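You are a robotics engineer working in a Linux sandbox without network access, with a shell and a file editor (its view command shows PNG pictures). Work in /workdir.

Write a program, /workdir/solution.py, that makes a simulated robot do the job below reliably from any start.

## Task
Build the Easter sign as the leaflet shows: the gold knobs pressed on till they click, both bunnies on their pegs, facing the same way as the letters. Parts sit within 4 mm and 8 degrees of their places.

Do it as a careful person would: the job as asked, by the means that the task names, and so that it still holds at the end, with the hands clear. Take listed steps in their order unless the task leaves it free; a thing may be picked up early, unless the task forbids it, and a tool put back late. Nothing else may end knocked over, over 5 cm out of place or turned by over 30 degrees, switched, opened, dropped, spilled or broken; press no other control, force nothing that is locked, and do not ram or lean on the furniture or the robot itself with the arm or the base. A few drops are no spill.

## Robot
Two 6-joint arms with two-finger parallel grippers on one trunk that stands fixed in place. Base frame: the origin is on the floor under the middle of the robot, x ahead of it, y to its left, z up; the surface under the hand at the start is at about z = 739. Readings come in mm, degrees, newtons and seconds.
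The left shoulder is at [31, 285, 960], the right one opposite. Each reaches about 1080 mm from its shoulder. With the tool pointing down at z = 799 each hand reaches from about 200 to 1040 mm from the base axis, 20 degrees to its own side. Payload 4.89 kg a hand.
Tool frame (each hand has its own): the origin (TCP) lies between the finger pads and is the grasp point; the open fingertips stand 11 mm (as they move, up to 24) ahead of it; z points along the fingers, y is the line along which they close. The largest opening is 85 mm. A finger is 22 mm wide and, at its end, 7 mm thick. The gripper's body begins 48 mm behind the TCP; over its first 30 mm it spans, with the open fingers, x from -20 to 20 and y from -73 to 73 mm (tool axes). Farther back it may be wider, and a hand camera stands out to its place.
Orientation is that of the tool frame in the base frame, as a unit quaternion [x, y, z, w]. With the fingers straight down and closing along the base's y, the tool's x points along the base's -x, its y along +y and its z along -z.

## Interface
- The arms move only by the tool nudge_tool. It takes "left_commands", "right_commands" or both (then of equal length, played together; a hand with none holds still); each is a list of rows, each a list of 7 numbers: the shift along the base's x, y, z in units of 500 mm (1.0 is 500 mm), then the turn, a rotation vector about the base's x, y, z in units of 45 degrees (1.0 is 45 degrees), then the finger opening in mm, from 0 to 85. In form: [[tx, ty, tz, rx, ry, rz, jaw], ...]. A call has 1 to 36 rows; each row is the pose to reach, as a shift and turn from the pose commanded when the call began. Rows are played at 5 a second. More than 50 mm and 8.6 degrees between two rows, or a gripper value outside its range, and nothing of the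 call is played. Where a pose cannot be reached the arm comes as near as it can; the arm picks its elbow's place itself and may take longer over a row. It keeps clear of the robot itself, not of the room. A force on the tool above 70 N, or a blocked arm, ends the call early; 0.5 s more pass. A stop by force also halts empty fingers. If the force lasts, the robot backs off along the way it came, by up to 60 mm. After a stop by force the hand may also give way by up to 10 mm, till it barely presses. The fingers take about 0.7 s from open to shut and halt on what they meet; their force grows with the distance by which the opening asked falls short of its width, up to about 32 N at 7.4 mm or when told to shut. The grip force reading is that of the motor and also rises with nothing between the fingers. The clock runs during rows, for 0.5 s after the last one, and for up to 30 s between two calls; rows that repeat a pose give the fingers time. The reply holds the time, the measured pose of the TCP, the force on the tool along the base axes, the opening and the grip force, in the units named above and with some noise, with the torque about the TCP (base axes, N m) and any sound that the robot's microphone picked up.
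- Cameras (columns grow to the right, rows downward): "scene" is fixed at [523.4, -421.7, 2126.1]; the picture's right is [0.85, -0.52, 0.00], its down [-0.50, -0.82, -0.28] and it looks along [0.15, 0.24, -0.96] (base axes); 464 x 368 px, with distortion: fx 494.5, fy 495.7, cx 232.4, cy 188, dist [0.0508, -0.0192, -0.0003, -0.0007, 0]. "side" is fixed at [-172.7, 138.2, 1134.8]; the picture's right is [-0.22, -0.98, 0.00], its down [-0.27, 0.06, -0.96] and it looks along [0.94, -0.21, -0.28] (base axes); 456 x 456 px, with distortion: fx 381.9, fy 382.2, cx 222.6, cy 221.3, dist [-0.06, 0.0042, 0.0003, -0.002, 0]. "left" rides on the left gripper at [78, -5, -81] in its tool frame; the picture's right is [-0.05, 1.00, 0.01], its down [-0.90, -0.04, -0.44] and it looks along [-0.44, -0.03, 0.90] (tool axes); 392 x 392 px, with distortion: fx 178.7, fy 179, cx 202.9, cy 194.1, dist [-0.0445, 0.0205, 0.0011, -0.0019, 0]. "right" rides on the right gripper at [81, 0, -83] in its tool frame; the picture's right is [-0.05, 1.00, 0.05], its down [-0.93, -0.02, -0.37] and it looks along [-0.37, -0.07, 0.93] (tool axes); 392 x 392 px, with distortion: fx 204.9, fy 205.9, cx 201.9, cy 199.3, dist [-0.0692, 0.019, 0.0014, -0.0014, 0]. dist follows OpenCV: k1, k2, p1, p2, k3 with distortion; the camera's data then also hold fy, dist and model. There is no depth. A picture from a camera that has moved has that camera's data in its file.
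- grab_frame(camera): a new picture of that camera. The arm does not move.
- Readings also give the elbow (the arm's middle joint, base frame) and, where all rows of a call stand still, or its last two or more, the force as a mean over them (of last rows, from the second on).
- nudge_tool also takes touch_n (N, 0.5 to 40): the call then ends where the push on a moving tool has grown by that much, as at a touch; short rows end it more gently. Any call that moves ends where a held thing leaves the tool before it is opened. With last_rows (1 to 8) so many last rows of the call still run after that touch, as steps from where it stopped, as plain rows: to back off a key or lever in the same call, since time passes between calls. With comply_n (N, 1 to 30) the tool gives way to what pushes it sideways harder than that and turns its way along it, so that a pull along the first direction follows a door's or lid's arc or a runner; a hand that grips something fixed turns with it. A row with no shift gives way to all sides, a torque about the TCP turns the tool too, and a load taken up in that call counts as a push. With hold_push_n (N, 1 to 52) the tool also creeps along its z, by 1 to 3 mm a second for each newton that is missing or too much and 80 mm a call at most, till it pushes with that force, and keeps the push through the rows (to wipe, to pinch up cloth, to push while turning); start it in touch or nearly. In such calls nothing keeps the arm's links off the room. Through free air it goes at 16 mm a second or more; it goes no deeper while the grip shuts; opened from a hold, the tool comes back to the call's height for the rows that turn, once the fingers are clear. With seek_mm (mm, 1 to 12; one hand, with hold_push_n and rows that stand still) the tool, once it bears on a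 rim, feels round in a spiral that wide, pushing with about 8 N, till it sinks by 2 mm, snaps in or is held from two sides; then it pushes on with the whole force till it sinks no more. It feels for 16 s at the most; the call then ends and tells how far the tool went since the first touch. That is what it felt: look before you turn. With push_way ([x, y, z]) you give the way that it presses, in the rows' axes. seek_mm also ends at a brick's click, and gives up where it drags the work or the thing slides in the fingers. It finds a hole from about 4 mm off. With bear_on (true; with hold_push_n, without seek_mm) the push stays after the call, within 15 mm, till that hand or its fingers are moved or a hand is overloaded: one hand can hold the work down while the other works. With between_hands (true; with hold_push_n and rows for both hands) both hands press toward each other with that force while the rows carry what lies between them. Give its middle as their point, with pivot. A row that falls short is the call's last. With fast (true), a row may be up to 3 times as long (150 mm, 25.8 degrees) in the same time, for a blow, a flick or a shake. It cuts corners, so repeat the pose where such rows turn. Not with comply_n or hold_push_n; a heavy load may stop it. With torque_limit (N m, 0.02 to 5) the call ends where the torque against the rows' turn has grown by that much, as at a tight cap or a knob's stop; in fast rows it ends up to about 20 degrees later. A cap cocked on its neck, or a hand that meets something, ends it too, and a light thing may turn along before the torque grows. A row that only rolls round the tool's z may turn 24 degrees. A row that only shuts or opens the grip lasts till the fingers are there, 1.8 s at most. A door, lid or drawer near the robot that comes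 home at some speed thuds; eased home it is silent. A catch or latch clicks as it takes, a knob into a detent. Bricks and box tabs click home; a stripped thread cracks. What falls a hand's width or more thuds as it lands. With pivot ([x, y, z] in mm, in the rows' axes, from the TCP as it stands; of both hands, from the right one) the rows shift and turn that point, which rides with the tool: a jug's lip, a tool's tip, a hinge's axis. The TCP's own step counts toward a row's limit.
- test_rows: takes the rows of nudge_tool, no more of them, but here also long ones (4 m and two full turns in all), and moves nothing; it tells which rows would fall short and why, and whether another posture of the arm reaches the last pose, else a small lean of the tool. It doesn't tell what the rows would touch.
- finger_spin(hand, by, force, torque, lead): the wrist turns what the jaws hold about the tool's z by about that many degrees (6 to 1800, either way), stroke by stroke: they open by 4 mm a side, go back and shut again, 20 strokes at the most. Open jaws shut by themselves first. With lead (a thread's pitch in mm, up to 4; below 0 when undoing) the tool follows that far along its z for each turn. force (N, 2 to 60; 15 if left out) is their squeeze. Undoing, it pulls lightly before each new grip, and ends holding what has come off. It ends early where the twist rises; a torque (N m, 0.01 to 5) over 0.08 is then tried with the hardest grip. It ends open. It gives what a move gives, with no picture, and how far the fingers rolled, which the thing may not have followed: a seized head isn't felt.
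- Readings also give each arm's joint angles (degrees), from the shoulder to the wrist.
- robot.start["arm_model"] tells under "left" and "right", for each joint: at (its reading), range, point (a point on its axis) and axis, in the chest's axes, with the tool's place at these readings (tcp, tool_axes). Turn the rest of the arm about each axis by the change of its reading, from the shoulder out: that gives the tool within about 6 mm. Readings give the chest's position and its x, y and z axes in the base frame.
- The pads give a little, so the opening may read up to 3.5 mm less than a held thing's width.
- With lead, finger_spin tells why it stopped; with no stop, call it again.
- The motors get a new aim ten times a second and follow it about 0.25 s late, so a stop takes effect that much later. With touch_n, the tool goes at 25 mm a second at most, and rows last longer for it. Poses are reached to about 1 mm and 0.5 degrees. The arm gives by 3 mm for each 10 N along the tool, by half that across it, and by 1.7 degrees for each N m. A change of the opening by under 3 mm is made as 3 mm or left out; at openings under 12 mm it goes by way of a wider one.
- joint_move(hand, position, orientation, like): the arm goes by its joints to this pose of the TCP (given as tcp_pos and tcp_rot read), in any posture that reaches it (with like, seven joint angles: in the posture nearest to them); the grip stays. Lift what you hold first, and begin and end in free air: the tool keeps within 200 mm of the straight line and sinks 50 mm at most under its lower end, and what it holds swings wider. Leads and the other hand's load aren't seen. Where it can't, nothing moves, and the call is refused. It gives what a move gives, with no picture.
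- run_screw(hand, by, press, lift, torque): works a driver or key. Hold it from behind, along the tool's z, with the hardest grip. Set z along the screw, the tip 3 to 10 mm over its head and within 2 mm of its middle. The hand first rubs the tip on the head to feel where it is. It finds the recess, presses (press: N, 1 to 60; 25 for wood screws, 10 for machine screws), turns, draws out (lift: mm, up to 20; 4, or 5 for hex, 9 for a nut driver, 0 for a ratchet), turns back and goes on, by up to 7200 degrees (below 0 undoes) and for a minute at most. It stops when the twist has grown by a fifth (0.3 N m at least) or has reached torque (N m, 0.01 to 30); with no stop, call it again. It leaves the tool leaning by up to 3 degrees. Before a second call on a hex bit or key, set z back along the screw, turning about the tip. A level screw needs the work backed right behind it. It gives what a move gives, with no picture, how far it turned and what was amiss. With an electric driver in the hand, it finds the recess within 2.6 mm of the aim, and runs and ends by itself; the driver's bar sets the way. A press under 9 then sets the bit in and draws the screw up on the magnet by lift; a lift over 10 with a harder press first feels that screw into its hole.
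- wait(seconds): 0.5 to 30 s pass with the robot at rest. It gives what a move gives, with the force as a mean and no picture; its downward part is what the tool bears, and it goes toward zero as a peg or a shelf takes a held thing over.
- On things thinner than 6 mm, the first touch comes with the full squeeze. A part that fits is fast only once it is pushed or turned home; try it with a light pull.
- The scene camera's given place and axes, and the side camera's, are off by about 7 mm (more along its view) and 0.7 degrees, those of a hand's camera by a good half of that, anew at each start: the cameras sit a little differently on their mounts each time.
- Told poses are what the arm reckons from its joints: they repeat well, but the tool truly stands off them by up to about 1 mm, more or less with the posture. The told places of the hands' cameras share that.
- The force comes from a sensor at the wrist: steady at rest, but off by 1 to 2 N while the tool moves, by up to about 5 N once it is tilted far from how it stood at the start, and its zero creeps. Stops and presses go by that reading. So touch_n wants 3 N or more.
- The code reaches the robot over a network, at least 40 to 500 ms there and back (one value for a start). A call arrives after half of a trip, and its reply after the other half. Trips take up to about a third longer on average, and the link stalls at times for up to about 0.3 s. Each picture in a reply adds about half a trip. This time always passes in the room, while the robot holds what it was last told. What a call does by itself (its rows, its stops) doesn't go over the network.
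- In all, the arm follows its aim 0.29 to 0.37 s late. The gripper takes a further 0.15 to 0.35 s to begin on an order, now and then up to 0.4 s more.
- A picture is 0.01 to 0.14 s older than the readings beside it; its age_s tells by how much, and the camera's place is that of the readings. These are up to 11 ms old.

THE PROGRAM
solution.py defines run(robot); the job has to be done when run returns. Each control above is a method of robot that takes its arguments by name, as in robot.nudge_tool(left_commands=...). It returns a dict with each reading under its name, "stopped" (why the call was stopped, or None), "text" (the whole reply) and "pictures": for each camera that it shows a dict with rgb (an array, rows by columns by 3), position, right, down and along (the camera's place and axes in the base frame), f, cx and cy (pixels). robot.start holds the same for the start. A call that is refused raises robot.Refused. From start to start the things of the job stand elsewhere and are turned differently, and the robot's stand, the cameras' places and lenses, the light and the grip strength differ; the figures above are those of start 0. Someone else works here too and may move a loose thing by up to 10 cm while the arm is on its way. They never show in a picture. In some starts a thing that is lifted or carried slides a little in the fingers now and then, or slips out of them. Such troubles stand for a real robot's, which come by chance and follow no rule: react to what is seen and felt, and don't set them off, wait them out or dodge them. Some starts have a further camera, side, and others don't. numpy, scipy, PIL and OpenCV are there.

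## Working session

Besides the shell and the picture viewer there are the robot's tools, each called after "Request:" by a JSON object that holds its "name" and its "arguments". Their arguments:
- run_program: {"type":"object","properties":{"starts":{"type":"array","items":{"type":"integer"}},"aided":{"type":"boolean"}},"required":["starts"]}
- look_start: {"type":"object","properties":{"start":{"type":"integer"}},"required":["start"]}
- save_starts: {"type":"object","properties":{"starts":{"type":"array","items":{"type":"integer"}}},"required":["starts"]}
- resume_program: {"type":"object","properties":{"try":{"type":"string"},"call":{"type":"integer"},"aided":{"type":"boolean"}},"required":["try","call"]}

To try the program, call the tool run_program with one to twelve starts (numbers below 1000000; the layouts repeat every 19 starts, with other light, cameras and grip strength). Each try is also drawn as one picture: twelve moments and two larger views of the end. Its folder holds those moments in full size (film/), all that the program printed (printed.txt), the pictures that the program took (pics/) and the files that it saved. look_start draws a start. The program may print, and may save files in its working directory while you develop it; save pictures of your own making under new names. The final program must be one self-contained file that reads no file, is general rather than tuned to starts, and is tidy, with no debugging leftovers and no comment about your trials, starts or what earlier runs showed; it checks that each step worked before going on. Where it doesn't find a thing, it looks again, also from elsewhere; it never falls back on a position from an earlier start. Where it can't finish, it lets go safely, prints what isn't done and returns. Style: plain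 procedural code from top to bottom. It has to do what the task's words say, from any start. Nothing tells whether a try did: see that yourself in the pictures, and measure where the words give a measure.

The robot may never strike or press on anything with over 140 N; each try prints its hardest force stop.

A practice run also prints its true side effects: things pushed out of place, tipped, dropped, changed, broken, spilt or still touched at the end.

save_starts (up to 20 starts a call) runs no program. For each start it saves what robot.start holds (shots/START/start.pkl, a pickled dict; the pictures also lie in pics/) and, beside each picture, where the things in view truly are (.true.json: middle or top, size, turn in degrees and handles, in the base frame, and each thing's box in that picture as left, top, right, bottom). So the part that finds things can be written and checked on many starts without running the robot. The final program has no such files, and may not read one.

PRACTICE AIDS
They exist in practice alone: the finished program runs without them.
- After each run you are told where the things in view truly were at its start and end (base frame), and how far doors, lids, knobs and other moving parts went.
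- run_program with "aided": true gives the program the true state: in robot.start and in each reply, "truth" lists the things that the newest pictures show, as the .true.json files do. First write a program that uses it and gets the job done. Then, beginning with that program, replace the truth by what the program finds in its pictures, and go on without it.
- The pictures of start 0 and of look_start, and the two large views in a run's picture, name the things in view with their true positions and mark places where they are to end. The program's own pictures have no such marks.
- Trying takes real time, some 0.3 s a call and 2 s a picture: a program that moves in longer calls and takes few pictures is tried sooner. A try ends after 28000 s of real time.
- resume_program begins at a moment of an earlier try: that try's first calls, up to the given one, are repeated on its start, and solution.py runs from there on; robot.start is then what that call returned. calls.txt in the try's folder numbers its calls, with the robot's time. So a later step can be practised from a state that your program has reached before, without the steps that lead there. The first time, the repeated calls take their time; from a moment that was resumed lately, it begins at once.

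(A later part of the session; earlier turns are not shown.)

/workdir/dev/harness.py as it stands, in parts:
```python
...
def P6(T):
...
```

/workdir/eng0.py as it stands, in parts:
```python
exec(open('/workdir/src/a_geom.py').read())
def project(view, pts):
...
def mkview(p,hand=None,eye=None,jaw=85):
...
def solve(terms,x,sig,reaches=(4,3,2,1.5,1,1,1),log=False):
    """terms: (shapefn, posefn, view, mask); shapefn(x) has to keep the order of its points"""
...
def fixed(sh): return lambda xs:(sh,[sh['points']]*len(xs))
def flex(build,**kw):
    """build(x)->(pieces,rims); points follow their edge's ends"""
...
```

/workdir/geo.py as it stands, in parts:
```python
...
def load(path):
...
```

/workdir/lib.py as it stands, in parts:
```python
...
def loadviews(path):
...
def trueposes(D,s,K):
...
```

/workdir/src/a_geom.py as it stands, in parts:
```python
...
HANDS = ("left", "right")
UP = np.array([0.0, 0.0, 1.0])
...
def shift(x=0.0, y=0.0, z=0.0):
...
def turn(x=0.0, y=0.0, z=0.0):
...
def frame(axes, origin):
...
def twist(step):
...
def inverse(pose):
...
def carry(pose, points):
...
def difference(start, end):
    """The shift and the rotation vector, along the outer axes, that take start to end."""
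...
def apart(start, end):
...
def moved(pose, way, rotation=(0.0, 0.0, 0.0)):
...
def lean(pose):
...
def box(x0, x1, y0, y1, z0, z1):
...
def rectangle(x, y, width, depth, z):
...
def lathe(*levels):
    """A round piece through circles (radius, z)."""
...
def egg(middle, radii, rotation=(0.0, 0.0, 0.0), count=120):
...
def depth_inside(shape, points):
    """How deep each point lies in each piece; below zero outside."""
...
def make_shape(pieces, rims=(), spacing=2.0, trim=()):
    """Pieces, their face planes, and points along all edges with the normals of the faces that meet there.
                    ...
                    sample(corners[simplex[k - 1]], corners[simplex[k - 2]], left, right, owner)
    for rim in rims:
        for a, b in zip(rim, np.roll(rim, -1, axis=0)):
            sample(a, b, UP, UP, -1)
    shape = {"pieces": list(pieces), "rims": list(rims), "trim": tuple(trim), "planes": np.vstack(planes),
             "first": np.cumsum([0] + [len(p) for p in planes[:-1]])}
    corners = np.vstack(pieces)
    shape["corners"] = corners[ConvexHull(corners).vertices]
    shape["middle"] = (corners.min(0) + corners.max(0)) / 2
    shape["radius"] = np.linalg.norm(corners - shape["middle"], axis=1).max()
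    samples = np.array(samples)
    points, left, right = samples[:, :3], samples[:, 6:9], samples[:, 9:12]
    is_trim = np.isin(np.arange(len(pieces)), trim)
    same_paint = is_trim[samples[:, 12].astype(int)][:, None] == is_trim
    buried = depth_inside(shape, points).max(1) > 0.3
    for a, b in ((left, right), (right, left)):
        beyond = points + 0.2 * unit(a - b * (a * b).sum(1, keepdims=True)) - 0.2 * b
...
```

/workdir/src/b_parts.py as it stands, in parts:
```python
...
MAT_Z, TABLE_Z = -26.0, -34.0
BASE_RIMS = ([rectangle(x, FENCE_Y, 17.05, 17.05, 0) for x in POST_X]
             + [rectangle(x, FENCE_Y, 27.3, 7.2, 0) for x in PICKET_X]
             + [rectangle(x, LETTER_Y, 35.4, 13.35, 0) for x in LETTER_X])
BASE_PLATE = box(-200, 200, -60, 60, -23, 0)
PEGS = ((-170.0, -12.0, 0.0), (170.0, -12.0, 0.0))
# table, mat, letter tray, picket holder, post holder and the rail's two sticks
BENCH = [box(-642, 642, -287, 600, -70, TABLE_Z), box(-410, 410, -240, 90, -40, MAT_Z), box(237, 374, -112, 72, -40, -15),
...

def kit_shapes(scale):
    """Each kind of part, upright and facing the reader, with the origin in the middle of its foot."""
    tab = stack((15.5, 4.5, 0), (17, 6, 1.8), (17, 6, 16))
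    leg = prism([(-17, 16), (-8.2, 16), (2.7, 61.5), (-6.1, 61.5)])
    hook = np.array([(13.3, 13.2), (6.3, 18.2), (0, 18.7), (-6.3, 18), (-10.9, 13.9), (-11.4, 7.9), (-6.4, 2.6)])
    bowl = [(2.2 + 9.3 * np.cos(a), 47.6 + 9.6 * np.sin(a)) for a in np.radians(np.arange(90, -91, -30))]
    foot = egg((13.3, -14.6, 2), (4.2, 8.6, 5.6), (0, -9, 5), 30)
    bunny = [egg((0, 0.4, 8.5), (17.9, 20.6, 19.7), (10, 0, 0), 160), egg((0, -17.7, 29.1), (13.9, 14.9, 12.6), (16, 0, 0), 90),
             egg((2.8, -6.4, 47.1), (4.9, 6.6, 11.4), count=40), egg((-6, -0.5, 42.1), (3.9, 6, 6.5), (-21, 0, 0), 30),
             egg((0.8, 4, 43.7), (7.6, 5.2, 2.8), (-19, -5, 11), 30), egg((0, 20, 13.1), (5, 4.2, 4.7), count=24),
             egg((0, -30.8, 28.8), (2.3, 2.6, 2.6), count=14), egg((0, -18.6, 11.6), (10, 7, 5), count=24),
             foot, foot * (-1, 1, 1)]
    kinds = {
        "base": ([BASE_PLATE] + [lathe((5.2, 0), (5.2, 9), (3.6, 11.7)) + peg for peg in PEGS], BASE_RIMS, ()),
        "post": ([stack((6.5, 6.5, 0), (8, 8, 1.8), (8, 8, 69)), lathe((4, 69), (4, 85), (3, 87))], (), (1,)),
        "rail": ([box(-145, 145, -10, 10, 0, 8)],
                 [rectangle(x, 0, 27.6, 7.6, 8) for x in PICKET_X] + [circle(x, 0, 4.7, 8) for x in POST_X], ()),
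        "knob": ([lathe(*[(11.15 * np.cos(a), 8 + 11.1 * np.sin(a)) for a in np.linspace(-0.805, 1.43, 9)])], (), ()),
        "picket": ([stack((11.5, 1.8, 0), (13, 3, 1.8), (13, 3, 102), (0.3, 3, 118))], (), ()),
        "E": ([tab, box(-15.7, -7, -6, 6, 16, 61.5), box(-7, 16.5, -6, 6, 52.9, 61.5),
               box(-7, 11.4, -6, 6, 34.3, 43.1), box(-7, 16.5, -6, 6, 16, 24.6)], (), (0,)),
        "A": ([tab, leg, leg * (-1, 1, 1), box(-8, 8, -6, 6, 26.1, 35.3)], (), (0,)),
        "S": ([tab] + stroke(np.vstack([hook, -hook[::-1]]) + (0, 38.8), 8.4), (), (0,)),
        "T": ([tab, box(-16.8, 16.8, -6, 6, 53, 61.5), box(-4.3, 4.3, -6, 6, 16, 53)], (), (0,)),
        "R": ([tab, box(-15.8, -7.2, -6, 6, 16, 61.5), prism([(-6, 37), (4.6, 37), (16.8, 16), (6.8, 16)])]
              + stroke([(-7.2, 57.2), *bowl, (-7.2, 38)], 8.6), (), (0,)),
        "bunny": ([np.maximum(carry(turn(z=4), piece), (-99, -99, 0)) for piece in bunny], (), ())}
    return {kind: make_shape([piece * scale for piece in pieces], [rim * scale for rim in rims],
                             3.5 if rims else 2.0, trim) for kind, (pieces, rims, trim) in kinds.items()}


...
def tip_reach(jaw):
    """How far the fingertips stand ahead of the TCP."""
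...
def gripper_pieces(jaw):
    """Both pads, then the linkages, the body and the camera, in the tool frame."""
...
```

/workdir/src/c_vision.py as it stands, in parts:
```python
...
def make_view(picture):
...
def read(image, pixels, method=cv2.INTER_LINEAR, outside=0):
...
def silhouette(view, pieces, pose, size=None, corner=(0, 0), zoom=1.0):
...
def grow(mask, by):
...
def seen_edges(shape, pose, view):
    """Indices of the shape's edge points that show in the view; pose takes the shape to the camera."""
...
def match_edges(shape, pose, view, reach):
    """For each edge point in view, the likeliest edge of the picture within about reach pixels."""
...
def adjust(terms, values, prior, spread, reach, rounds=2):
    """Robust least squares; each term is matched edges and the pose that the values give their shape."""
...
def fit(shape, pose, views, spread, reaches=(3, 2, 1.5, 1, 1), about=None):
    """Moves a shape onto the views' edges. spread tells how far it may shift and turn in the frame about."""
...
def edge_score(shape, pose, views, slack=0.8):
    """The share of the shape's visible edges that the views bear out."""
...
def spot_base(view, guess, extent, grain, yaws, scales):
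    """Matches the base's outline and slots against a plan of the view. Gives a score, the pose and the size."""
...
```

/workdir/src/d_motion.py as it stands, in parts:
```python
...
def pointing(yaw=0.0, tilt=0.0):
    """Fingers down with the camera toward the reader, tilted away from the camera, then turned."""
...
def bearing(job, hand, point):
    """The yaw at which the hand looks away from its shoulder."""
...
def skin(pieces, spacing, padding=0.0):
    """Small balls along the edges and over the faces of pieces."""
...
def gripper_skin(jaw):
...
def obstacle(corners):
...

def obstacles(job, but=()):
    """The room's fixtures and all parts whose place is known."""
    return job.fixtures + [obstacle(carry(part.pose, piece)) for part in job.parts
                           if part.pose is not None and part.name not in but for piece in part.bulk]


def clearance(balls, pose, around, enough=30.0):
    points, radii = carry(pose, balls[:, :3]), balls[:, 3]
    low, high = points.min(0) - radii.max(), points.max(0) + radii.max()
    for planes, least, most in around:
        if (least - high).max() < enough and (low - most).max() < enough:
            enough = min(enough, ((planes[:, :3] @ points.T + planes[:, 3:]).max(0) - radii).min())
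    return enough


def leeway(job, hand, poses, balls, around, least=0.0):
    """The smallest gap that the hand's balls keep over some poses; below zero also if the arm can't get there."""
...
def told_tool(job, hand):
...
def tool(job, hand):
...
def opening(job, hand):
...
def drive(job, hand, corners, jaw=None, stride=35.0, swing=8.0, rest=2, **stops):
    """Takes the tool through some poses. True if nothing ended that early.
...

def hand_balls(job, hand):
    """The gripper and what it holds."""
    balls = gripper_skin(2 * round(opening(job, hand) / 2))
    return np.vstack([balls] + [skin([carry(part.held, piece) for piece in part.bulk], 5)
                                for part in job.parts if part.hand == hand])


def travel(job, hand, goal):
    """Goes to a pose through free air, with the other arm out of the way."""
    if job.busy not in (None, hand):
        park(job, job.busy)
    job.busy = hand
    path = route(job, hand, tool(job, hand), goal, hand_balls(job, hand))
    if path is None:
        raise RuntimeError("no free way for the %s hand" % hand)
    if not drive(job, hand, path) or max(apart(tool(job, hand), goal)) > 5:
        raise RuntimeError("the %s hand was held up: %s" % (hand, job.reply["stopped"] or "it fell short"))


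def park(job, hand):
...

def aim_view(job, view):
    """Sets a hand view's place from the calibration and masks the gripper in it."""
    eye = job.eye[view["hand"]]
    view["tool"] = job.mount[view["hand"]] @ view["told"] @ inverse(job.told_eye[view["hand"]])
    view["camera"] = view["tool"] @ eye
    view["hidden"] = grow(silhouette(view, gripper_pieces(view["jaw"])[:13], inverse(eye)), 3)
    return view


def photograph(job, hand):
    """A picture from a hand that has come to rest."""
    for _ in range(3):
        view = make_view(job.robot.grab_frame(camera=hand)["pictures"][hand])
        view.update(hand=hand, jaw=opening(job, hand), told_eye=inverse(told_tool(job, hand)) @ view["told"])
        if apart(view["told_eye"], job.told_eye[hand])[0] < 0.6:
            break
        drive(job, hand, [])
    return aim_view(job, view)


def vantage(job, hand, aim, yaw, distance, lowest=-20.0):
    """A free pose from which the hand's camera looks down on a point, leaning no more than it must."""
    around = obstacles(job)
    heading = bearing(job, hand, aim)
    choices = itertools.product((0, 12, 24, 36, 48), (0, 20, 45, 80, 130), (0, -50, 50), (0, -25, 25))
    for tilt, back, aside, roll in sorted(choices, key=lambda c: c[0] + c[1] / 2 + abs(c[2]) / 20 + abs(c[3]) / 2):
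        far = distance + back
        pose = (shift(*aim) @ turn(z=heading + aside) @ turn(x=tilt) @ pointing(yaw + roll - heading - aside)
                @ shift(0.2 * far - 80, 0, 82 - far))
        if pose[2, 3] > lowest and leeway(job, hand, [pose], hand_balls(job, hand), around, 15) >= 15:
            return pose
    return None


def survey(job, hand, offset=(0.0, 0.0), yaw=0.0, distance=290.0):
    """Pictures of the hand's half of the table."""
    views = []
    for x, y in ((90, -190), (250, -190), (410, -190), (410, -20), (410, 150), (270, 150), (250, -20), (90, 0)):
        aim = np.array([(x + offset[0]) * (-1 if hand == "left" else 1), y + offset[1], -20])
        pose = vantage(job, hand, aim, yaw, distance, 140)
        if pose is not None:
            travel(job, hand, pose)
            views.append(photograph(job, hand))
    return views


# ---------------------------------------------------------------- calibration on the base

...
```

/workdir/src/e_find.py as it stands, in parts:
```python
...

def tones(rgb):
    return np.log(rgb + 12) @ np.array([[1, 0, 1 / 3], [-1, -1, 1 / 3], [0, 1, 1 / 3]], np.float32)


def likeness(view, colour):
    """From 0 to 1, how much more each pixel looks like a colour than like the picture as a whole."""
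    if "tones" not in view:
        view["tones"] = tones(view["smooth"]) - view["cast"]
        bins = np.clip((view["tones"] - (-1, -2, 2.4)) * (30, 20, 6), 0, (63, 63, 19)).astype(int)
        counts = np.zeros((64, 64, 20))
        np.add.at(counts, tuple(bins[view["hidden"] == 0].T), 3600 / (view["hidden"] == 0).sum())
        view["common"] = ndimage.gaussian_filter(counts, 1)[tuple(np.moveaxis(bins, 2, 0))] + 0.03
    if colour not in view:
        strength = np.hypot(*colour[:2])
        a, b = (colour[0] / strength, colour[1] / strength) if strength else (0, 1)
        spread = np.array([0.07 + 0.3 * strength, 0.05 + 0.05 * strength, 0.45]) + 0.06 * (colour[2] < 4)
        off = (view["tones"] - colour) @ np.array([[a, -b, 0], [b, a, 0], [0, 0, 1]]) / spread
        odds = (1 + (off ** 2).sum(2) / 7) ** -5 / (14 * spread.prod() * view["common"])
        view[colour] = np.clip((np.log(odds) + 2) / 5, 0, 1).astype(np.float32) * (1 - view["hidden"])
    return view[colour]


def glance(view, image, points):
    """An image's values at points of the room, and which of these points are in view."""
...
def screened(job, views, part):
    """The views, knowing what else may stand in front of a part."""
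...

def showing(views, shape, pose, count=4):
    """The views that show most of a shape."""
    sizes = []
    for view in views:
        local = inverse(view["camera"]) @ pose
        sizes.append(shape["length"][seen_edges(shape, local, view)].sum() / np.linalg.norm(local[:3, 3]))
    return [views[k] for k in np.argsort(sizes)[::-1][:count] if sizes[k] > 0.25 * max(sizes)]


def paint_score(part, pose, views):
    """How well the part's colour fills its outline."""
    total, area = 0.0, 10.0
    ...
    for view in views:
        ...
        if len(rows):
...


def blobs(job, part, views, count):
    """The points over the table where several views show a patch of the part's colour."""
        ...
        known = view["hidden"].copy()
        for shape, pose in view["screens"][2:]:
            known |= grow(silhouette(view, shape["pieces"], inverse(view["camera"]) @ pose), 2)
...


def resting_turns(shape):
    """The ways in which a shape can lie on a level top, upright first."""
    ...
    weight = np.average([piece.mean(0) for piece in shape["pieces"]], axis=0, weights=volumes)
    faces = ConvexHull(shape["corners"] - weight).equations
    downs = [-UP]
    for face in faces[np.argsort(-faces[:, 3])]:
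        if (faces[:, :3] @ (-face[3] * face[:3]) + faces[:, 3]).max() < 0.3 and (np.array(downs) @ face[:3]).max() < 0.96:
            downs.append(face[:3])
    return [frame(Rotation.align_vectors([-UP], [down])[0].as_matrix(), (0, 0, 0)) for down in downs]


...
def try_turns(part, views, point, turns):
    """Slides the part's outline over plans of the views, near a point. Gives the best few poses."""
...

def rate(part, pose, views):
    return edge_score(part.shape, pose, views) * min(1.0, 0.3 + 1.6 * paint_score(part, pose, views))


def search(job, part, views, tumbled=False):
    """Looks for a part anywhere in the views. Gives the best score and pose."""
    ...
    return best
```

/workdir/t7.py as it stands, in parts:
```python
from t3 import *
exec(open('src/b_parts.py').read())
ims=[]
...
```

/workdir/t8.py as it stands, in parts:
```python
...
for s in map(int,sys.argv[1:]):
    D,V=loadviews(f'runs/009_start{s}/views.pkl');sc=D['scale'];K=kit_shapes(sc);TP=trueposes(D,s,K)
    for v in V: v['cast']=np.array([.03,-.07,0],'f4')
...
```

```bash
cd /workdir && cat > f8.py <<'EOF'
from eng0 import *
exec(open('src/b_parts.py').read())
import pickle
SS={0:.934,1:.972,2:.948,4:.966,5:.997,7:.972,8:.952,9:.941,15:.931,18:.997}
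B0=np.array([[-410,410,-240,90,-26],[237,374,-112,72,-15],[-294,-246,-134,82,-10],[-382,-334,-36,82,-10]],float)
def bench(p):
    b=np.reshape(p[:20],(4,5));return [box(*q[:4],p[25] if k==0 else b[0,4],q[4]) for k,q in enumerate(b)]+[box(-p[26],p[26],-p[27],p[27],b[0,4],0)],[rectangle(x,y,35.4,13.4,b[1,4]) for x in p[20:22] for y in p[22:25]]+BASE_RIMS
X=[]
for s,sc in SS.items():
    D=pickle.load(open(f'runs/009_start{s}/views.pkl','rb'));V=[mkview(p,p['hand']) for p in D['views']]
    for v in V: v['m']=cv2.dilate((v['rgb'].max(2)<45).astype('u1'),np.ones((9,9),'u1'));v['m'][:220]=0
    sf=flex(bench,spacing=5)
    terms=[(sf,lambda x,v=v,k=29+12*HANDS.index(v['hand']):inverse(v['camera']@twist(x[k+6:]))@twist(x[k:])@np.diag([x[28]/100]*3+[1]),v,v['m']) for v in V]
    x=np.r_[B0.ravel(),265,345,-95,-20,55,-34,200,60,sc*100,np.zeros(24)]
    x=solve(terms,x,[1.5]*28+[.5]+[5,5,8,.1,.1,1,4,4,7,.4,.4,.4]*2,(2,2,1.5,1,1));X.append(x[:28])
    sh=sf([x])[0];R=[]
    for _,pf,v,m in terms:
        about=inverse(v['camera'])@v['tool']@shift(0,0,v['tool'][2,3])
        R.append(solve([(fixed(sh),lambda y:about@twist(y)@inverse(about)@pf(x),v,m)],np.zeros(6),[1,1,1,.2,.2,.2],(1.5,1,1)))
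    print(s,sc,x[28:].round(2).tolist(),np.std(R,0))
print(np.mean(X,0).round(1).tolist());print(np.std(X,0).round(1).tolist())
EOF
time python3 f8.py
```

```text
0 0.934 [93.36, 0.02, 0.01, 0.04, -0.08, -0.02, -0.02, 0.2, -0.29, 0.09, -0.06, -0.04, 0.0, -0.2, 0.14, -0.17, -0.01, 0.05, -0.09, 0.07, -0.2, -0.89, -0.07, -0.05, 0.11] [0.18 0.13 0.21 0.04 0.07 0.06]
1 0.972 [97.39, 0.09, -0.22, 0.65, -0.15, 0.0, -0.31, 0.53, 0.16, -0.62, -0.05, -0.15, 0.26, -0.15, 0.07, 0.21, -0.11, 0.03, 0.03, -0.24, -0.07, -1.09, -0.09, 0.07, -0.01] [0.14 0.16 0.35 0.05 0.08 0.04]
2 0.948 [94.68, 0.24, 0.08, 0.13, -0.05, 0.02, -0.02, 0.14, 0.08, -0.59, -0.02, -0.04, 0.01, -0.04, -0.02, 0.38, -0.07, 0.08, 0.15, -0.42, -0.08, -0.97, -0.09, 0.11, -0.08] [0.16 0.14 0.31 0.05 0.07 0.03]
4 0.966 [96.6, 0.05, -0.14, 0.16, -0.1, -0.03, -0.13, 0.29, -0.03, 0.19, -0.04, -0.09, 0.09, -0.07, -0.02, 0.05, -0.15, 0.01, 0.02, -0.11, -0.4, -0.22, -0.09, 0.03, -0.01] [0.19 0.25 0.41 0.09 0.1  0.07]
5 0.997 [99.61, 0.26, 0.06, -0.11, -0.11, -0.03, -0.07, 0.48, -0.17, -1.32, -0.09, -0.11, 0.02, 0.13, -0.06, 0.09, -0.01, 0.0, -0.0, -0.06, -0.3, 0.69, -0.04, 0.01, 0.0] [0.22 0.23 0.26 0.04 0.07 0.06]
7 0.972 [97.2, -0.48, 0.02, -0.5, 0.07, -0.06, 0.29, -0.37, -0.83, 1.59, -0.07, 0.14, -0.28, -0.01, 0.02, 0.18, 0.03, 0.02, 0.05, 0.17, 0.07, -0.72, -0.06, -0.02, -0.05] [0.16 0.19 0.56 0.07 0.08 0.03]
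8 0.952 [95.18, 0.24, -0.04, 0.61, -0.07, 0.04, -0.16, 0.11, 0.54, -0.49, 0.03, -0.08, 0.15, -0.0, -0.14, 0.19, -0.09, 0.05, 0.14, -0.21, -0.48, -0.27, -0.14, 0.07, -0.1] [0.18 0.25 0.36 0.07 0.09 0.04]
9 0.941 [93.93, 0.12, -0.11, 0.5, -0.16, 0.01, -0.16, 0.4, -0.18, -0.09, -0.08, -0.12, 0.12, -0.23, 0.07, 0.36, -0.07, 0.07, 0.17, -0.48, -0.19, -1.68, -0.14, 0.15, -0.12] [0.15 0.2  0.27 0.04 0.06 0.05]
15 0.931 [93.1, -0.05, 0.05, 0.35, -0.14, 0.01, -0.02, -0.31, 0.09, -0.16, -0.05, 0.06, 0.04, 0.12, 0.04, 0.53, -0.1, 0.04, 0.07, 0.02, 0.34, -0.62, -0.0, -0.0, -0.06] [0.15 0.24 0.25 0.05 0.11 0.05]
18 0.997 [99.66, -0.16, 0.02, -0.42, -0.21, -0.09, 0.08, 0.21, -0.76, 0.24, -0.13, -0.01, -0.12, -0.09, 0.07, 0.0, -0.09, 0.01, -0.03, -0.04, 0.02, -0.41, -0.03, -0.01, 0.04] [0.17 0.18 0.33 0.04 0.08 0.06]
[-410.4, 410.5, -239.9, 90.0, -26.6, 237.3, 373.3, -111.9, 71.8, -14.0, -294.1, -246.3, -134.0, 81.5, -10.0, -382.6, -334.4, -36.2, 82.1, -12.0, 265.3, 345.4, -95.1, -20.1, 55.1, -31.6, 200.2, 60.1]
[0.4, 0.1, 0.1, 0.2, 0.2, 0.1, 0.2, 0.2, 0.1, 0.1, 0.3, 0.2, 0.1, 0.4, 0.2, 2.6, 0.3, 0.3, 0.4, 0.3, 0.1, 0.2, 0.1, 0.1, 0.1, 2.1, 0.1, 0.1]
real	0m15.448s
user	0m27.213s
sys	0m0.112s
```

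```bash
cd /workdir && python3 - <<'EOF'
s=open('src/b_parts.py').read()
a=s.index("# table, mat, letter tray");b=s.index("def kit_shapes")
s=s[:a]+'''SLOT_DEPTH = 16.0
TABLE, MAT = box(-642, 642, -287, 600, -70, TABLE_Z), box(-410.4, 410.4, -240, 90, TABLE_Z, MAT_Z)
HOLDERS = [box(237.3, 373.3, -112, 72, MAT_Z, -14), box(-294.2, -246.2, -134, 82, MAT_Z, -10),
           box(-382.5, -334.5, -36, 82, MAT_Z, -10), box(-75, -65, -140, -100, MAT_Z, -14),
           box(65, 75, -140, -100, MAT_Z, -14)]
TRAY_RIMS = [rectangle(x, y, 35.4, 13.4, -14) for x in (265.3, 345.3) for y in (-95, -20, 55)]
LEAFLET = np.array([(x, y, z) for x in (-210, 210) for y, z in ((0, 0), (148.5, 257.2), (185, -3))], float)

# Name, kind and colour: log(red / green), log(blue / green) and log(brightness). The plainest to see come first.
WHITE, GOLD, PINK, PURPLE = (0.0, 0.0, 5.0), (0.16, -0.8, 4.5), (0.46, 0.23, 4.8), (0.17, 0.46, 4.8)
KIT = ([("pink E", "E", PINK), ("purple E", "E", PURPLE), ("green S", "S", (-0.43, -0.28, 4.75)),
        ("blue T", "T", (-0.33, 0.25, 4.9)), ("yellow A", "A", (0.12, -0.84, 4.7)),
        ("orange R", "R", (0.41, -0.82, 4.6)), ("black bunny", "bunny", (-0.06, 0.02, 3.4))]
       + [("knob", "knob", GOLD)] * 2 + [("picket", "picket", WHITE)] * 5 + [("post", "post", WHITE)] * 2
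       + [("rail", "rail", (0.11, -0.17, 5.2)), ("beige bunny", "bunny", (0.15, -0.26, 4.65))])
SYMMETRY = {"post": 4, "rail": 2, "knob": 12, "picket": 2, "A": 2, "T": 2}

# Where a part can be pinched: the axis along which the jaws close, the middle, the width and a cost.
LETTER_GRIPS = [(1, (0, 0, 56), 12, 0), (1, (0, 0, 37), 12, 4), (1, (0, 0, 9), 12, 20), (0, (0, 0, 11.5), 34, 20),
                (2, (0, 0, 30.75), 61.5, 35)]
GRIPS = {"post": [(1, (0, 0, 52), 16, 0)], "rail": [(1, (x, 0, 6), 20, abs(x) / 2) for x in (0, -30, 30)],
         "knob": [(1, (0, 0, 8), 22, 0)], "picket": [(1, (0, 0, 94), 6, 0), (0, (0, 0, 90), 26, 20)],
         "bunny": [(0, (0.4, -5, 13), 35.6, 0), (0, (1.2, -17.7, 29), 27.8, 30), (1, (0, -0.7, 12), 49.8, 50)],
         **dict.fromkeys("EASTR", LETTER_GRIPS)}


'''+s[b:]
s=s.replace('''        "base": ([BASE_PLATE] + [lathe((5.2, 0), (5.2, 9), (3.6, 11.7)) + peg for peg in PEGS], BASE_RIMS, ()),
''','''        "bench": ([BASE_PLATE, MAT] + HOLDERS + [lathe((5.2, 0), (5.2, 9), (3.6, 11.7)) + peg for peg in PEGS],
                  BASE_RIMS + TRAY_RIMS, ()),
''').replace("BASE_PLATE = box(-200, 200, -60, 60, -23, 0)","BASE_PLATE = box(-200, 200, -60, 60, MAT_Z, 0)").replace("3.5 if rims else 2.0","4.0 if rims else 2.0")
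open('src/b_parts.py','w').write(s)

s=open('src/a_geom.py').read()
s=s.replace('''    shape["middle"] = ''','''    shape["bulk"] = corners[np.unique((corners @ egg((0, 0, 0), 1 / np.ptp(corners, axis=0), count=60).T).argmax(0))]
    shape["middle"] = ''')
open('src/a_geom.py','w').write(s)

s=open('src/d_motion.py').read()
a=s.index("def obstacles(");b=s.index("def clearance(")
s=s[:a]+'''def obstacles(job, but=None):
    """The room's fixtures and all parts whose place is known."""
    return job.fixtures + [obstacle(carry(part.pose, part.shape["bulk"])) for part in job.parts
                           if part.pose is not None and part is not but]


'''+s[b:]
a=s.index("def hand_balls(");b=s.index("def travel(")
s=s[:a]+'''def hand_balls(job, hand):
    """The gripper and what it holds."""
    return np.vstack([gripper_skin(round(opening(job, hand)))]
                     + [skin([carry(part.held, part.shape["bulk"])], 5) for part in job.parts if part.hand == hand])


'''+s[b:]
a=s.index("def aim_view(");b=s.index("def vantage(")
s=s[:a]+'''def aim_view(job, view):
    """Sets a hand view's place from the calibration, trued up on the bench, and masks the gripper in it."""
    hand = view["hand"]
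    view["camera"] = job.stand[hand] @ view["told"] @ inverse(job.told_eye[hand]) @ job.eye[hand]
    view["hidden"] = grow(silhouette(view, gripper_pieces(view["jaw"])[:13], inverse(job.eye[hand])), 3)
    view["cast"], drift = job.cast[hand], np.eye(4)
    if job.screens:
        wrist = view["camera"] @ inverse(job.eye[hand])
        view["screens"] = [(part.shape, wrist @ part.held if part.hand else part.pose) for part in job.parts
                           if part.hand == hand or part.pose is not None]
        drift = fit(*job.screens[0], [view], [0.3, 0.3, 0.3, 0.05, 0.05, 0.05], (1.5, 1, 1), shift(*wrist[:2, 3]))
    job.mount[hand] = inverse(drift) @ job.stand[hand]
    view["camera"] = inverse(drift) @ view["camera"]
    view["tool"] = view["camera"] @ inverse(job.eye[hand])
    return view


def photograph(job, hand):
    """A picture from a hand that has come to rest."""
    for _ in range(3):
        view = make_view(job.robot.grab_frame(camera=hand)["pictures"][hand])
        view.update(hand=hand, jaw=opening(job, hand), told_eye=inverse(told_tool(job, hand)) @ view["told"])
        if apart(view["told_eye"], job.told_eye[hand])[0] < 0.6:
            break
        drive(job, hand, [])
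    return aim_view(job, view)


'''+s[b:]
s=s.replace("def vantage(job, hand, aim, yaw, distance, lowest=-20.0):","def vantage(job, hand, aim, yaw, distance, slant, lowest=-20.0):").replace("0.2 * far - 80","slant * far - 80")
s=s.replace('''    heading = bearing(job, hand, aim)
    choices''','''    heading, balls = bearing(job, hand, aim), gripper_skin(85)
    choices''').replace("leeway(job, hand, [pose], hand_balls(job, hand), around, 15)","leeway(job, hand, [pose], balls, around, 15)")
s=s.replace("vantage(job, hand, aim, yaw, distance, 140)","vantage(job, hand, aim, yaw, distance, 0.2, 140)")
a=s.index("# ---------------------------------------------------------------- calibration")
s=s[:a].rstrip()+"\n"
open('src/d_motion.py','w').write(s)

s=open('src/e_find.py').read()
s=s.replace('view["screens"][2:]','view["screens"][1:]')
s=s.replace('''    faces = ConvexHull(shape["corners"] - weight).equations
    downs = [-UP]
    for face in faces[np.argsort(-faces[:, 3])]:
        if (faces[:, :3] @ (-face[3] * face[:3]) + faces[:, 3]).max() < 0.3 and (np.array(downs) @ face[:3]).max() < 0.96:
''','''    faces = ConvexHull(shape["corners"] - weight).equations
    downs = [-UP]
    for face in faces[np.argsort(-faces[:, 3])]:
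        steady = face[3] > -40 and (faces[:, :3] @ (-face[3] * face[:3]) + faces[:, 3]).max() < 0.1
        if steady and (np.array(downs) @ face[:3]).max() < 0.96:
''')
a=s.index("def search(")
s=s[:a]+'''def room_for(job, part, pose):
    """Whether the part could be there without sitting inside something else."""
    points = carry(pose, part.shape["points"][::5] * 0.7 + part.shape["middle"] * 0.3)
    sunk = points[:, 2] < TABLE_Z * job.scale
    for shape, place in screened(job, [{}], part)[0]["screens"]:
        sunk |= depth_inside(shape, carry(inverse(place), points)).max(1) > 0
    return sunk.mean() < 0.25


def search(job, part, views, tumbled=False):
    """Looks for a part anywhere in the views, at rest on a level top or tumbled any way. Gives a score and a pose."""
    views = screened(job, views, part)
    yaws = np.arange(0, 360 / SYMMETRY.get(part.kind, 1), min(15.0, 450 / part.shape["radius"]))
    turns = [turn(z=yaw) @ rest for rest in resting_turns(part.shape) for yaw in yaws]
    if part.kind == "knob":
        turns = turns[:1]
    elif tumbled:
        turns = [frame(axes, (0, 0, 0)) for axes in Rotation.random(1500, random_state=1).as_matrix()]
    spread = [4, 4, 4] + ([0, 0, 0] if part.kind == "knob" else [10, 10, 10] if tumbled else [2, 2, 8])
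    spots = [(point, showing(views, part.shape, shift(*point - part.shape["middle"])))
             for point in blobs(job, part, views, 3 if tumbled else 7)]
    best = (0.0, None)
    for some, (point, near) in itertools.product((turns[:len(yaws)], turns[len(yaws):]), spots):
        for pose in try_turns(part, near[:3], point, some) if len(near) > 1 else ():
            pose = fit(part.shape, fit(part.shape, pose, near, spread, (3, 2, 1.5)), near, spread, (1.5, 1, 1))
            score = rate(part, pose, showing(views, part.shape, pose, 5)) * room_for(job, part, pose)
            best = max(best, (score, pose), key=lambda item: item[0])
        if best[0] > SURE * plainness(part):
            break
    return best


def review(job, views, tumbled=False):
    """Checks the loose parts against new views and looks in them for the missing ones."""
    for part in job.parts:
        if part.pose is not None and not part.placed:
            near = showing(screened(job, views, part), part.shape, part.pose, least=0.55)
            if len(near) > 1:
                pose = refit(part, part.pose, near)
                part.hint = carry(part.pose, part.shape["middle"])
                part.pose = pose if rate(part, pose, near) > FAIR * plainness(part) else None
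                part.views = near
    for part in job.parts:
        if part.pose is None and part.hand is None:
            score, pose = search(job, part, views)
            if tumbled and score < SURE * plainness(part):
                score, pose = max((score, pose), search(job, part, views, True), key=lambda item: item[0])
            if score > FAIR * plainness(part):
                part.pose, part.views = pose, showing(views, part.shape, pose)
            if score > 0.6 * FAIR * plainness(part):
                part.hint = carry(pose, part.shape["middle"])
'''
s=s.replace('''def rate(part''','''def plainness(part):
    """A bunny's outline runs partly over its own body, where it hardly shows."""
    return 0.72 if part.kind == "bunny" else 1.0


def refit(part, pose, views):
    return fit(part.shape, pose, views, [2, 2, 2] + ([0, 0, 0] if part.kind == "knob" else [1.5, 1.5, 3]))


def rate(part''')
s=s.replace('''def tones(rgb):''','''FAIR, SURE = 0.5, 0.7


def tones(rgb):''')
a=s.index("def showing(");b=s.index("def paint_score(")
s=s[:a]+'''def showing(views, shape, pose, count=4, least=0.3):
    """The views that show a shape best, among those that show at least some share of its outline."""
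    sizes = []
    for view in views:
        local = inverse(view["camera"]) @ pose
        sight = inverse(local)[:3, 3] - shape["middle"]
        ahead = frame(Rotation.align_vectors([-UP], [sight])[0].as_matrix(), (0, 0, np.linalg.norm(sight)))
        bare = dict(view, screens=(), hidden=0 * view["hidden"], f=50, fy=50)
        share = (shape["length"][seen_edges(shape, local, view)].sum()
                 / (shape["length"][seen_edges(shape, ahead @ shift(*-shape["middle"]), bare)].sum() + 1))
        sizes.append(share / np.linalg.norm(sight) if share > least and np.linalg.norm(sight) < 450 else 0)
    return [views[k] for k in np.argsort(sizes)[::-1][:count] if sizes[k] > 0]


'''+s[b:]
open('src/e_find.py','w').write(s)
EOF
cat > src/f_setup.py <<'EOF'


# ---------------------------------------------------------------- getting to know the bench

def find_sign(job):
    """Sets the sign's frame roughly, from the fixed cameras, else from the hands'."""
    guess = shift(720, 0, 772) @ turn(z=-90)
    for again in (False, True):
        for name in [name for name in ("scene", "left", "right", "side") if name in job.robot.start["pictures"]]:
            reply = job.robot.grab_frame(camera=name) if again else job.robot.start
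            view = make_view(reply["pictures"][name])
            score, pose, _ = spot_base(view, guess, 640, 4, np.arange(-85, 86, 2.5), [job.scale])
            if score > 0.018:
                job.stand = {hand: inverse(pose) for hand in HANDS}
                job.mount = dict(job.stand)
                return
        for hand in HANDS:
            park(job, hand)
    raise RuntimeError("the base is not in sight")


def furnish(job, leaflet):
    """Lists what stands fixed: table, bench, the wall at the table's right end and the leaflet's corners."""
    pieces = [TABLE, MAT, BASE_PLATE, box(645, 900, -1500, 900, -800, 1500)] + HOLDERS
    pieces += [box(-5, 5, -5, 5, 0, 12) + peg for peg in PEGS]
    job.fixtures = [obstacle(piece * job.scale) for piece in pieces] + [obstacle(leaflet)]


def calibrate(job, hand, views, shape, spread, matches=()):
    """Adjusts the sign's frame, the camera's seat on the hand and the kit's size until the views agree."""
    def shape_in(view):
        return lambda x: inverse(view["camera"] @ twist(x[6:])) @ twist(x) @ np.diag([x[12] / 100] * 3 + [1])

    values = prior = np.r_[np.zeros(12), 100 * job.scale]
    for reach in (100, 20, 3):
        values = adjust([(edges, shape_in(view)) for edges, view in zip(matches, views)], values, prior, spread, reach)
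    for reach in (2, 1.5, 1, 1):
        terms = [(match_edges(shape, shape_in(view)(values), view, reach), shape_in(view)) for view in views]
        values = adjust(terms, values, prior, spread, reach)
    job.stand[hand] = inverse(twist(values)) @ job.stand[hand]
    job.eye[hand] = job.eye[hand] @ twist(values[6:])
    job.scale = values[12] / 100
    return [aim_view(job, view) for view in views]


def study_base(job, hand):
    """Looks at the base from several sides and calibrates on it."""
    side = -1 if hand == "left" else 1
    base = make_shape([BASE_PLATE], BASE_RIMS, spacing=3.5)
    views, matches = [], []
    for x, yaw, tilt, back in ((20, 0, 0, 190), (30, -75, 0, 150), (100, -20, -18, 140), (0, 10, 22, 160),
                               (30, 75, 0, 150)):
        for ease in (0, 1, 2, 3):
            pose = (shift(side * (x + 40 * ease), -25 - 20 * ease) @ pointing(yaw, tilt + 4 * ease)
                    @ shift(-25, 0, -back))
            if leeway(job, hand, [pose], gripper_skin(85), job.fixtures, 20) >= 20:
                travel(job, hand, pose)
                view = photograph(job, hand)
                score, spot, scale = spot_base(view, inverse(job.stand[hand]), 300, 2, np.arange(-4, 4.1),
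                                               np.arange(0.86, 1.1, 0.015))
                if score > 0.018:
                    view["hidden"] = grow(view["hidden"], 10)
                    spot = fit(base, job.stand[hand] @ spot @ np.diag([scale] * 3 + [1]), [view], [9, 9, 9, 1, 1, 2])
                    views.append(view)
                    matches.append(match_edges(base, inverse(view["camera"]) @ spot, view, 1))
                break
    if len(views) < 3:
        raise RuntimeError("the %s camera doesn't show the base well enough" % hand)
    return calibrate(job, hand, views, base, [40, 40, 40, 0.05, 0.05, 5, 4, 4, 7, 0.4, 0.4, 0.4, 5], matches)


def touch_base(job, hand):
    """Feels the base's top with the fingertips, which settles how far the camera sits behind them."""
    spot = shift(-60 if hand == "left" else 60, 6, tip_reach(14) + 0.3) @ pointing()
    travel(job, hand, moved(spot, 60 * UP))
    drive(job, hand, [moved(spot, 16 * UP)], jaw=14, stride=15)
    if not drive(job, hand, [moved(spot, -8 * UP)], stride=3, rest=0, touch_n=5):
        error = tool(job, hand)[2, 3] - spot[2, 3]
        if abs(error) < 6:
            job.stand[hand] = shift(z=-error) @ job.stand[hand]
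            job.eye[hand] = shift(z=-error) @ job.eye[hand]
    drive(job, hand, [moved(spot, 60 * UP)], stride=15)
    drive(job, hand, [], jaw=85, rest=0)


def colour_cast(views):
    """How a camera tints the mat and the base."""
    found = []
    for ys, z in (((-200, -180, -160), MAT_Z), ((-45, 0, 10), 0)):
        points = np.array([(x, y, z) for x in range(-150, 151, 10) for y in ys], float)
        rgb = np.vstack([values[shown] for values, shown in (glance(view, view["smooth"], points) for view in views)])
        found.append(np.median(tones(rgb), axis=0))
    return (np.mean(found, axis=0) - (-0.02, -0.14, 4.89)).astype(np.float32)


def find_leaflet(shape, views, scale):
    """The leaflet's pose; it stands on its easel somewhere behind the base."""
    poses = [fit(shape, shift(x, 134 * scale, TABLE_Z * scale + 4.5), views, [20, 20, 0, 0, 0, 4], (12, 8, 5, 3, 2, 1))
             for x in range(-120, 121, 24)]
    return max(poses, key=lambda pose: edge_score(shape, pose, views))


def read_leaflet(job, views):
    """The letters and the bunnies from left to right, as the leaflet's plan from above shows them."""
    def darkest_and_bluest(x0, x1, y0, y1):
        points = [(x, y, 0) for x in np.arange(x0, x1, 1.5) for y in np.arange(y0, y1, 1.5)]
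        points = carry(job.screens[1][1] @ turn(x=60), points)
        seen = [tones(rgb[0]) - view["cast"] for view in views
                for rgb, shown in [glance(view, view["smooth"], points)] if shown.all()]
        if not seen:
            raise RuntimeError("the leaflet's plan is not in sight")
        return np.median([(patch[:, 2].min(), (patch[:, 1] - patch[:, 0]).max()) for patch in seen], axis=0)

    first, fifth = darkest_and_bluest(48, 59, 27, 40)[1], darkest_and_bluest(125, 136, 27, 40)[1]
    left, right = darkest_and_bluest(14, 30, 28, 48)[0], darkest_and_bluest(173, 189, 28, 48)[0]
    vowels = ["pink E", "purple E"][::1 if first < fifth else -1]
    return ([vowels[0], "yellow A", "green S", "blue T", vowels[1], "orange R"],
            ["black bunny", "beige bunny"][::1 if left < right else -1])


def get_acquainted(job):
    """Finds the sign, calibrates both hands and surveys the table. Gives the views."""
    find_sign(job)
    furnish(job, LEAFLET * (1.5, 1, 1) + (0, 100, -30))
    park(job, "right")
    bench, views, scales = kit_shapes(1.0)["bench"], [], []
    for hand in HANDS:
        seen = study_base(job, hand)
        touch_base(job, hand)
        seen += survey(job, hand)
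        slips = [np.r_[difference(job.told_eye[hand], view["told_eye"])] for view in seen]
        job.told_eye[hand] = moved(job.told_eye[hand], *np.mean(slips, axis=0).reshape(2, 3))
        seen = [aim_view(job, view) for view in seen]
        job.cast[hand] = colour_cast(seen)
        views += calibrate(job, hand, seen, bench, [3, 3, 0, 0.1, 0.1, 0.5, 3, 3, 3, 0.3, 0.3, 0.3, 1])
        scales.append(job.scale)
    job.scale = float(np.mean(scales))
    shapes, leaflet = kit_shapes(job.scale), make_shape([LEAFLET], spacing=8)
    job.screens = [(shapes["bench"], np.eye(4)), (leaflet, find_leaflet(leaflet, views, job.scale))]
    furnish(job, carry(job.screens[1][1], np.vstack([LEAFLET, LEAFLET * (1, 1, 0) - 10 * UP])))
    job.parts = [SimpleNamespace(name=name, kind=kind, colour=colour, shape=shapes[kind], pose=None, hint=None,
                                 views=[], hand=None, held=None, width=0.0, placed=False) for name, kind, colour in KIT]
    return [aim_view(job, view) for view in views]


def new_job(robot):
    job = SimpleNamespace(robot=robot, reply=robot.start, scale=0.96, parts=[], fixtures=[], screens=[], busy=None,
                          jaw=dict.fromkeys(HANDS, 85.0), mount=dict.fromkeys(HANDS, np.eye(4)),
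                          cast=dict.fromkeys(HANDS, 0.0))
    job.aim = {hand: told_tool(job, hand) for hand in HANDS}
    job.told_eye = {hand: inverse(job.aim[hand]) @ make_view(robot.start["pictures"][hand])["told"] for hand in HANDS}
    job.eye = dict(job.told_eye)
    return job
EOF
python3 - <<'EOF'
s=open('/workdir/src/e_find.py').read()
s=s.replace("    if colour not in view:\n",'    if view.get("colour") != colour:\n').replace('''        view[colour] = np.clip((np.log(odds) + 2) / 5, 0, 1).astype(np.float32) * (1 - view["hidden"])
    return view[colour]''','''        view["colour"], view["like"] = colour, np.clip((np.log(odds) + 2) / 5, 0, 1).astype(np.float32)
    return view["like"] * (1 - view["hidden"])''')
open('/workdir/src/e_find.py','w').write(s)
EOF
cat > t8.py <<'EOF'
from lib import *
cv2.setNumThreads(1)
for s in map(int,sys.argv[1:]):
    D,V=loadviews(f'runs/009_start{s}/views.pkl');t0=time.time()
    job=SimpleNamespace(scale=D['scale'],stand=D['mount'],mount=dict(D['mount']),eye=D['eye'],told_eye=D['told_eye'],cast={},screens=[],parts=[]);b=kit_shapes(1.)['bench'];S=[]
    for h in HANDS:
        W=[v for v in V if v['hand']==h];job.cast[h]=colour_cast(W);calibrate(job,h,W,b,[3,3,0,.1,.1,.5,3,3,3,.3,.3,.3,1]);S.append(job.scale)
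    sc=job.scale=np.mean(S);K=kit_shapes(sc);TP=trueposes(D,s,K);lf=make_shape([LEAFLET],spacing=8)
    job.screens=[(K['bench'],np.eye(4)),(lf,find_leaflet(lf,V,sc))];V=[aim_view(job,v) for v in V]
    r=read_leaflet(job,V);out=[str(np.round(S,3).tolist())+str(P6(job.screens[1][1]))+r[0][0]+r[1][0]+' %.0fs'%(time.time()-t0)]
    job.parts=[SimpleNamespace(name=n,kind=k,colour=c,shape=K[k],pose=None) for n,k,c in KIT]
    for p in job.parts:
        t=time.time();score,T=search(job,p,V);txt=''
        if T is not None:
            m=carry(T,p.shape['middle']);c=[(np.linalg.norm(carry(Q,p.shape['middle'])-m),Q,tl) for n,Q,tl in TP if n in p.name]
            if c:
                d,Q,tl=min(c,key=lambda x:x[0]);n=SYMMETRY.get(p.kind,1);a=min(apart(T@turn(z=360*k/n),Q)[1] for k in range(n))
                if d>4 or (tl<8 and a>6) or tl>=8 or score<.6*plainness(p): txt+='p%.2f d%.0f '%(paint_score(p,T,showing(V,p.shape,T)),d)+('a%.0f'%a if tl<8 else 't%.0f/%d'%(lean(T),tl))+(' BAD' if d>6 or (tl<8 and a>9) else '')
            if score>FAIR*plainness(p): p.pose=T
        out.append('%s %.2f %s%s'%(p.name[:4],score,txt,' %.0fs'%(time.time()-t) if time.time()-t>4 else ''))
    print(s,'|'.join(out),'%.0fs'%(time.time()-t0))
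EOF
export OMP_NUM_THREADS=1 OPENBLAS_NUM_THREADS=1; (python3 t8.py 0 5 1 2 4 > o1.txt 2>&1 & python3 t8.py 15 9 7 8 18 > o2.txt 2>&1; wait); cat o1.txt o2.txt
```

```text
0 [0.933, 0.933][ 19.98 134.94 -27.22   0.     0.     0.05]pink Eblack bunny 4s|pink 0.75 |purp 0.72 |gree 0.71 |blue 0.79 |yell 0.77 |oran 0.66  14s|blac 0.60 |knob 0.90 |knob 0.89 |pick 0.77 |pick 0.76 |pick 0.80 |pick 0.81 |pick 0.54 p0.71 d17 a2 BAD 15s|post 0.74 |post 0.75 |rail 0.87 |beig 0.57  60s
5 [0.996, 0.996][-13.51 135.36 -29.35   0.     0.    -0.29]purple Eblack bunny 3s|pink 0.69  13s|purp 0.72 |gree 0.69 p0.84 d1 t92/92 10s|blue 0.78 |yell 0.73 p0.80 d1 t90/90 5s|oran 0.78 |blac 0.51 |knob 0.89 |knob 0.87 |pick 0.73 |pick 0.70 |pick 0.69  17s|pick 0.66  17s|pick 0.61 p0.63 d393 a90 BAD 18s|post 0.70 |post 0.70 |rail 0.71 |beig 0.53  101s
1 [0.972, 0.973][-25.48 138.81 -28.57   0.     0.     1.15]purple Eblack bunny 3s|pink 0.73 |purp 0.77 |gree 0.71 |blue 0.76 |yell 0.72 |oran 0.81 p0.66 d1 t91/90 6s|blac 0.49  22s|knob 0.84 |knob 0.88 |pick 0.73 |pick 0.72 |pick 0.72 |pick 0.59 p0.59 d1 a2 17s|pick 0.54 p0.55 d348 a83 BAD 17s|post 0.70  8s|post 0.68  8s|rail 0.40 p0.40 d135 a4 BAD 26s|beig 0.53  5s 128s
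2 [0.946, 0.947][ 13.37 125.5  -27.67   0.     0.    -0.54]pink Eblack bunny 3s|pink 0.68  12s|purp 0.61  12s|gree 0.64  13s|blue 0.63  6s|yell 0.72 |oran 0.65  13s|blac 0.58 |knob 0.81 |knob 0.83 |pick 0.77 |pick 0.82 |pick 0.83 |pick 0.84 |pick 0.79 |post 0.77 |post 0.78 |rail 0.77 |beig 0.38 p0.64 d3 t7/17 19s 100s
4 [0.964, 0.966][-48.98 129.24 -28.32   0.     0.     3.66]pink Eblack bunny 3s|pink 0.68  12s|purp 0.68  11s|gree 0.69  12s|blue 0.68  8s|yell 0.74 |oran 0.70 p0.85 d1 t91/91 5s|blac 0.48  17s|knob 0.86 |knob 0.89 |pick 0.75 |pick 0.76 |pick 0.76  5s|pick 0.65  15s|pick 0.34 p0.60 d112 a48 BAD 13s|post 0.67  6s|post 0.66  6s|rail 0.82 |beig 0.53  125s
15 [0.93, 0.931][-64.52 137.01 -27.14   0.     0.    -2.5 ]purple Eblack bunny 4s|pink 0.82 p0.99 d1 t90/90 6s|purp 0.85 p0.97 d1 t90/90 6s|gree 0.65  10s|blue 0.79 |yell 0.79 |oran 0.78 |blac 0.58 |knob 0.84 |knob 0.86 |pick 0.73 |pick 0.78 |pick 0.77 |pick 0.78 |pick 0.75 |post 0.70 |post 0.69  8s|rail 0.83 |beig 0.50  21s 75s
9 [0.939, 0.939][ 72.81 126.78 -27.43   0.     0.    -0.15]pink Eblack bunny 3s|pink 0.61  12s|purp 0.62  12s|gree 0.59 p0.99 d1 a0 10s|blue 0.68  8s|yell 0.70 |oran 0.73 p0.59 d1 t90/90 6s|blac 0.52 |knob 0.83 |knob 0.77 |pick 0.72 |pick 0.79 |pick 0.76 |pick 0.67  15s|pick 0.44 p0.74 d2 a2 15s|post 0.71 |post 0.64  6s|rail 0.76 |beig 0.57  106s
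7 [0.974, 0.971][-12.87 135.02 -28.56   0.     0.    -0.23]pink Eblack bunny 3s|pink 0.76 |purp 0.75 p0.90 d1 t90/91 5s|gree 0.67  11s|blue 0.76 |yell 0.75 |oran 0.74 |blac 0.51 |knob 0.88 |knob 0.86 |pick 0.77 |pick 0.74 |pick 0.76 |pick 0.78 |pick 0.76 |post 0.75 |post 0.74 |rail 0.81 |beig 0.58  45s
8 [0.951, 0.952][-44.58 127.56 -27.84   0.     0.     6.27]pink Eblack bunny 3s|pink 0.69 p0.95 d1 t90/90 13s|purp 0.65  13s|gree 0.44 p0.99 d2 a179 BAD 14s|blue 0.74 |yell 0.78 |oran 0.64  12s|blac 0.62 |knob 0.89 |knob 0.83 |pick 0.76 |pick 0.72 |pick 0.75 |pick 0.74 |pick 0.79 |post 0.75 |post 0.76 |rail 0.77 |beig 0.59  71s
18 [0.996, 0.996][ -4.29 135.45 -29.36   0.     0.     3.81]pink Eblack bunny 3s|pink 0.76 |purp 0.77 |gree 0.71 |blue 0.82 p0.96 d2 t90/90 4s|yell 0.79 |oran 0.81 |blac 0.56 |knob 0.89 |knob 0.85 |pick 0.71 |pick 0.69  17s|pick 0.66  16s|pick 0.73  4s|pick 0.57 p0.62 d371 a94 BAD 14s|post 0.73 |post 0.69  6s|rail 0.83 |beig 0.55  85s
```

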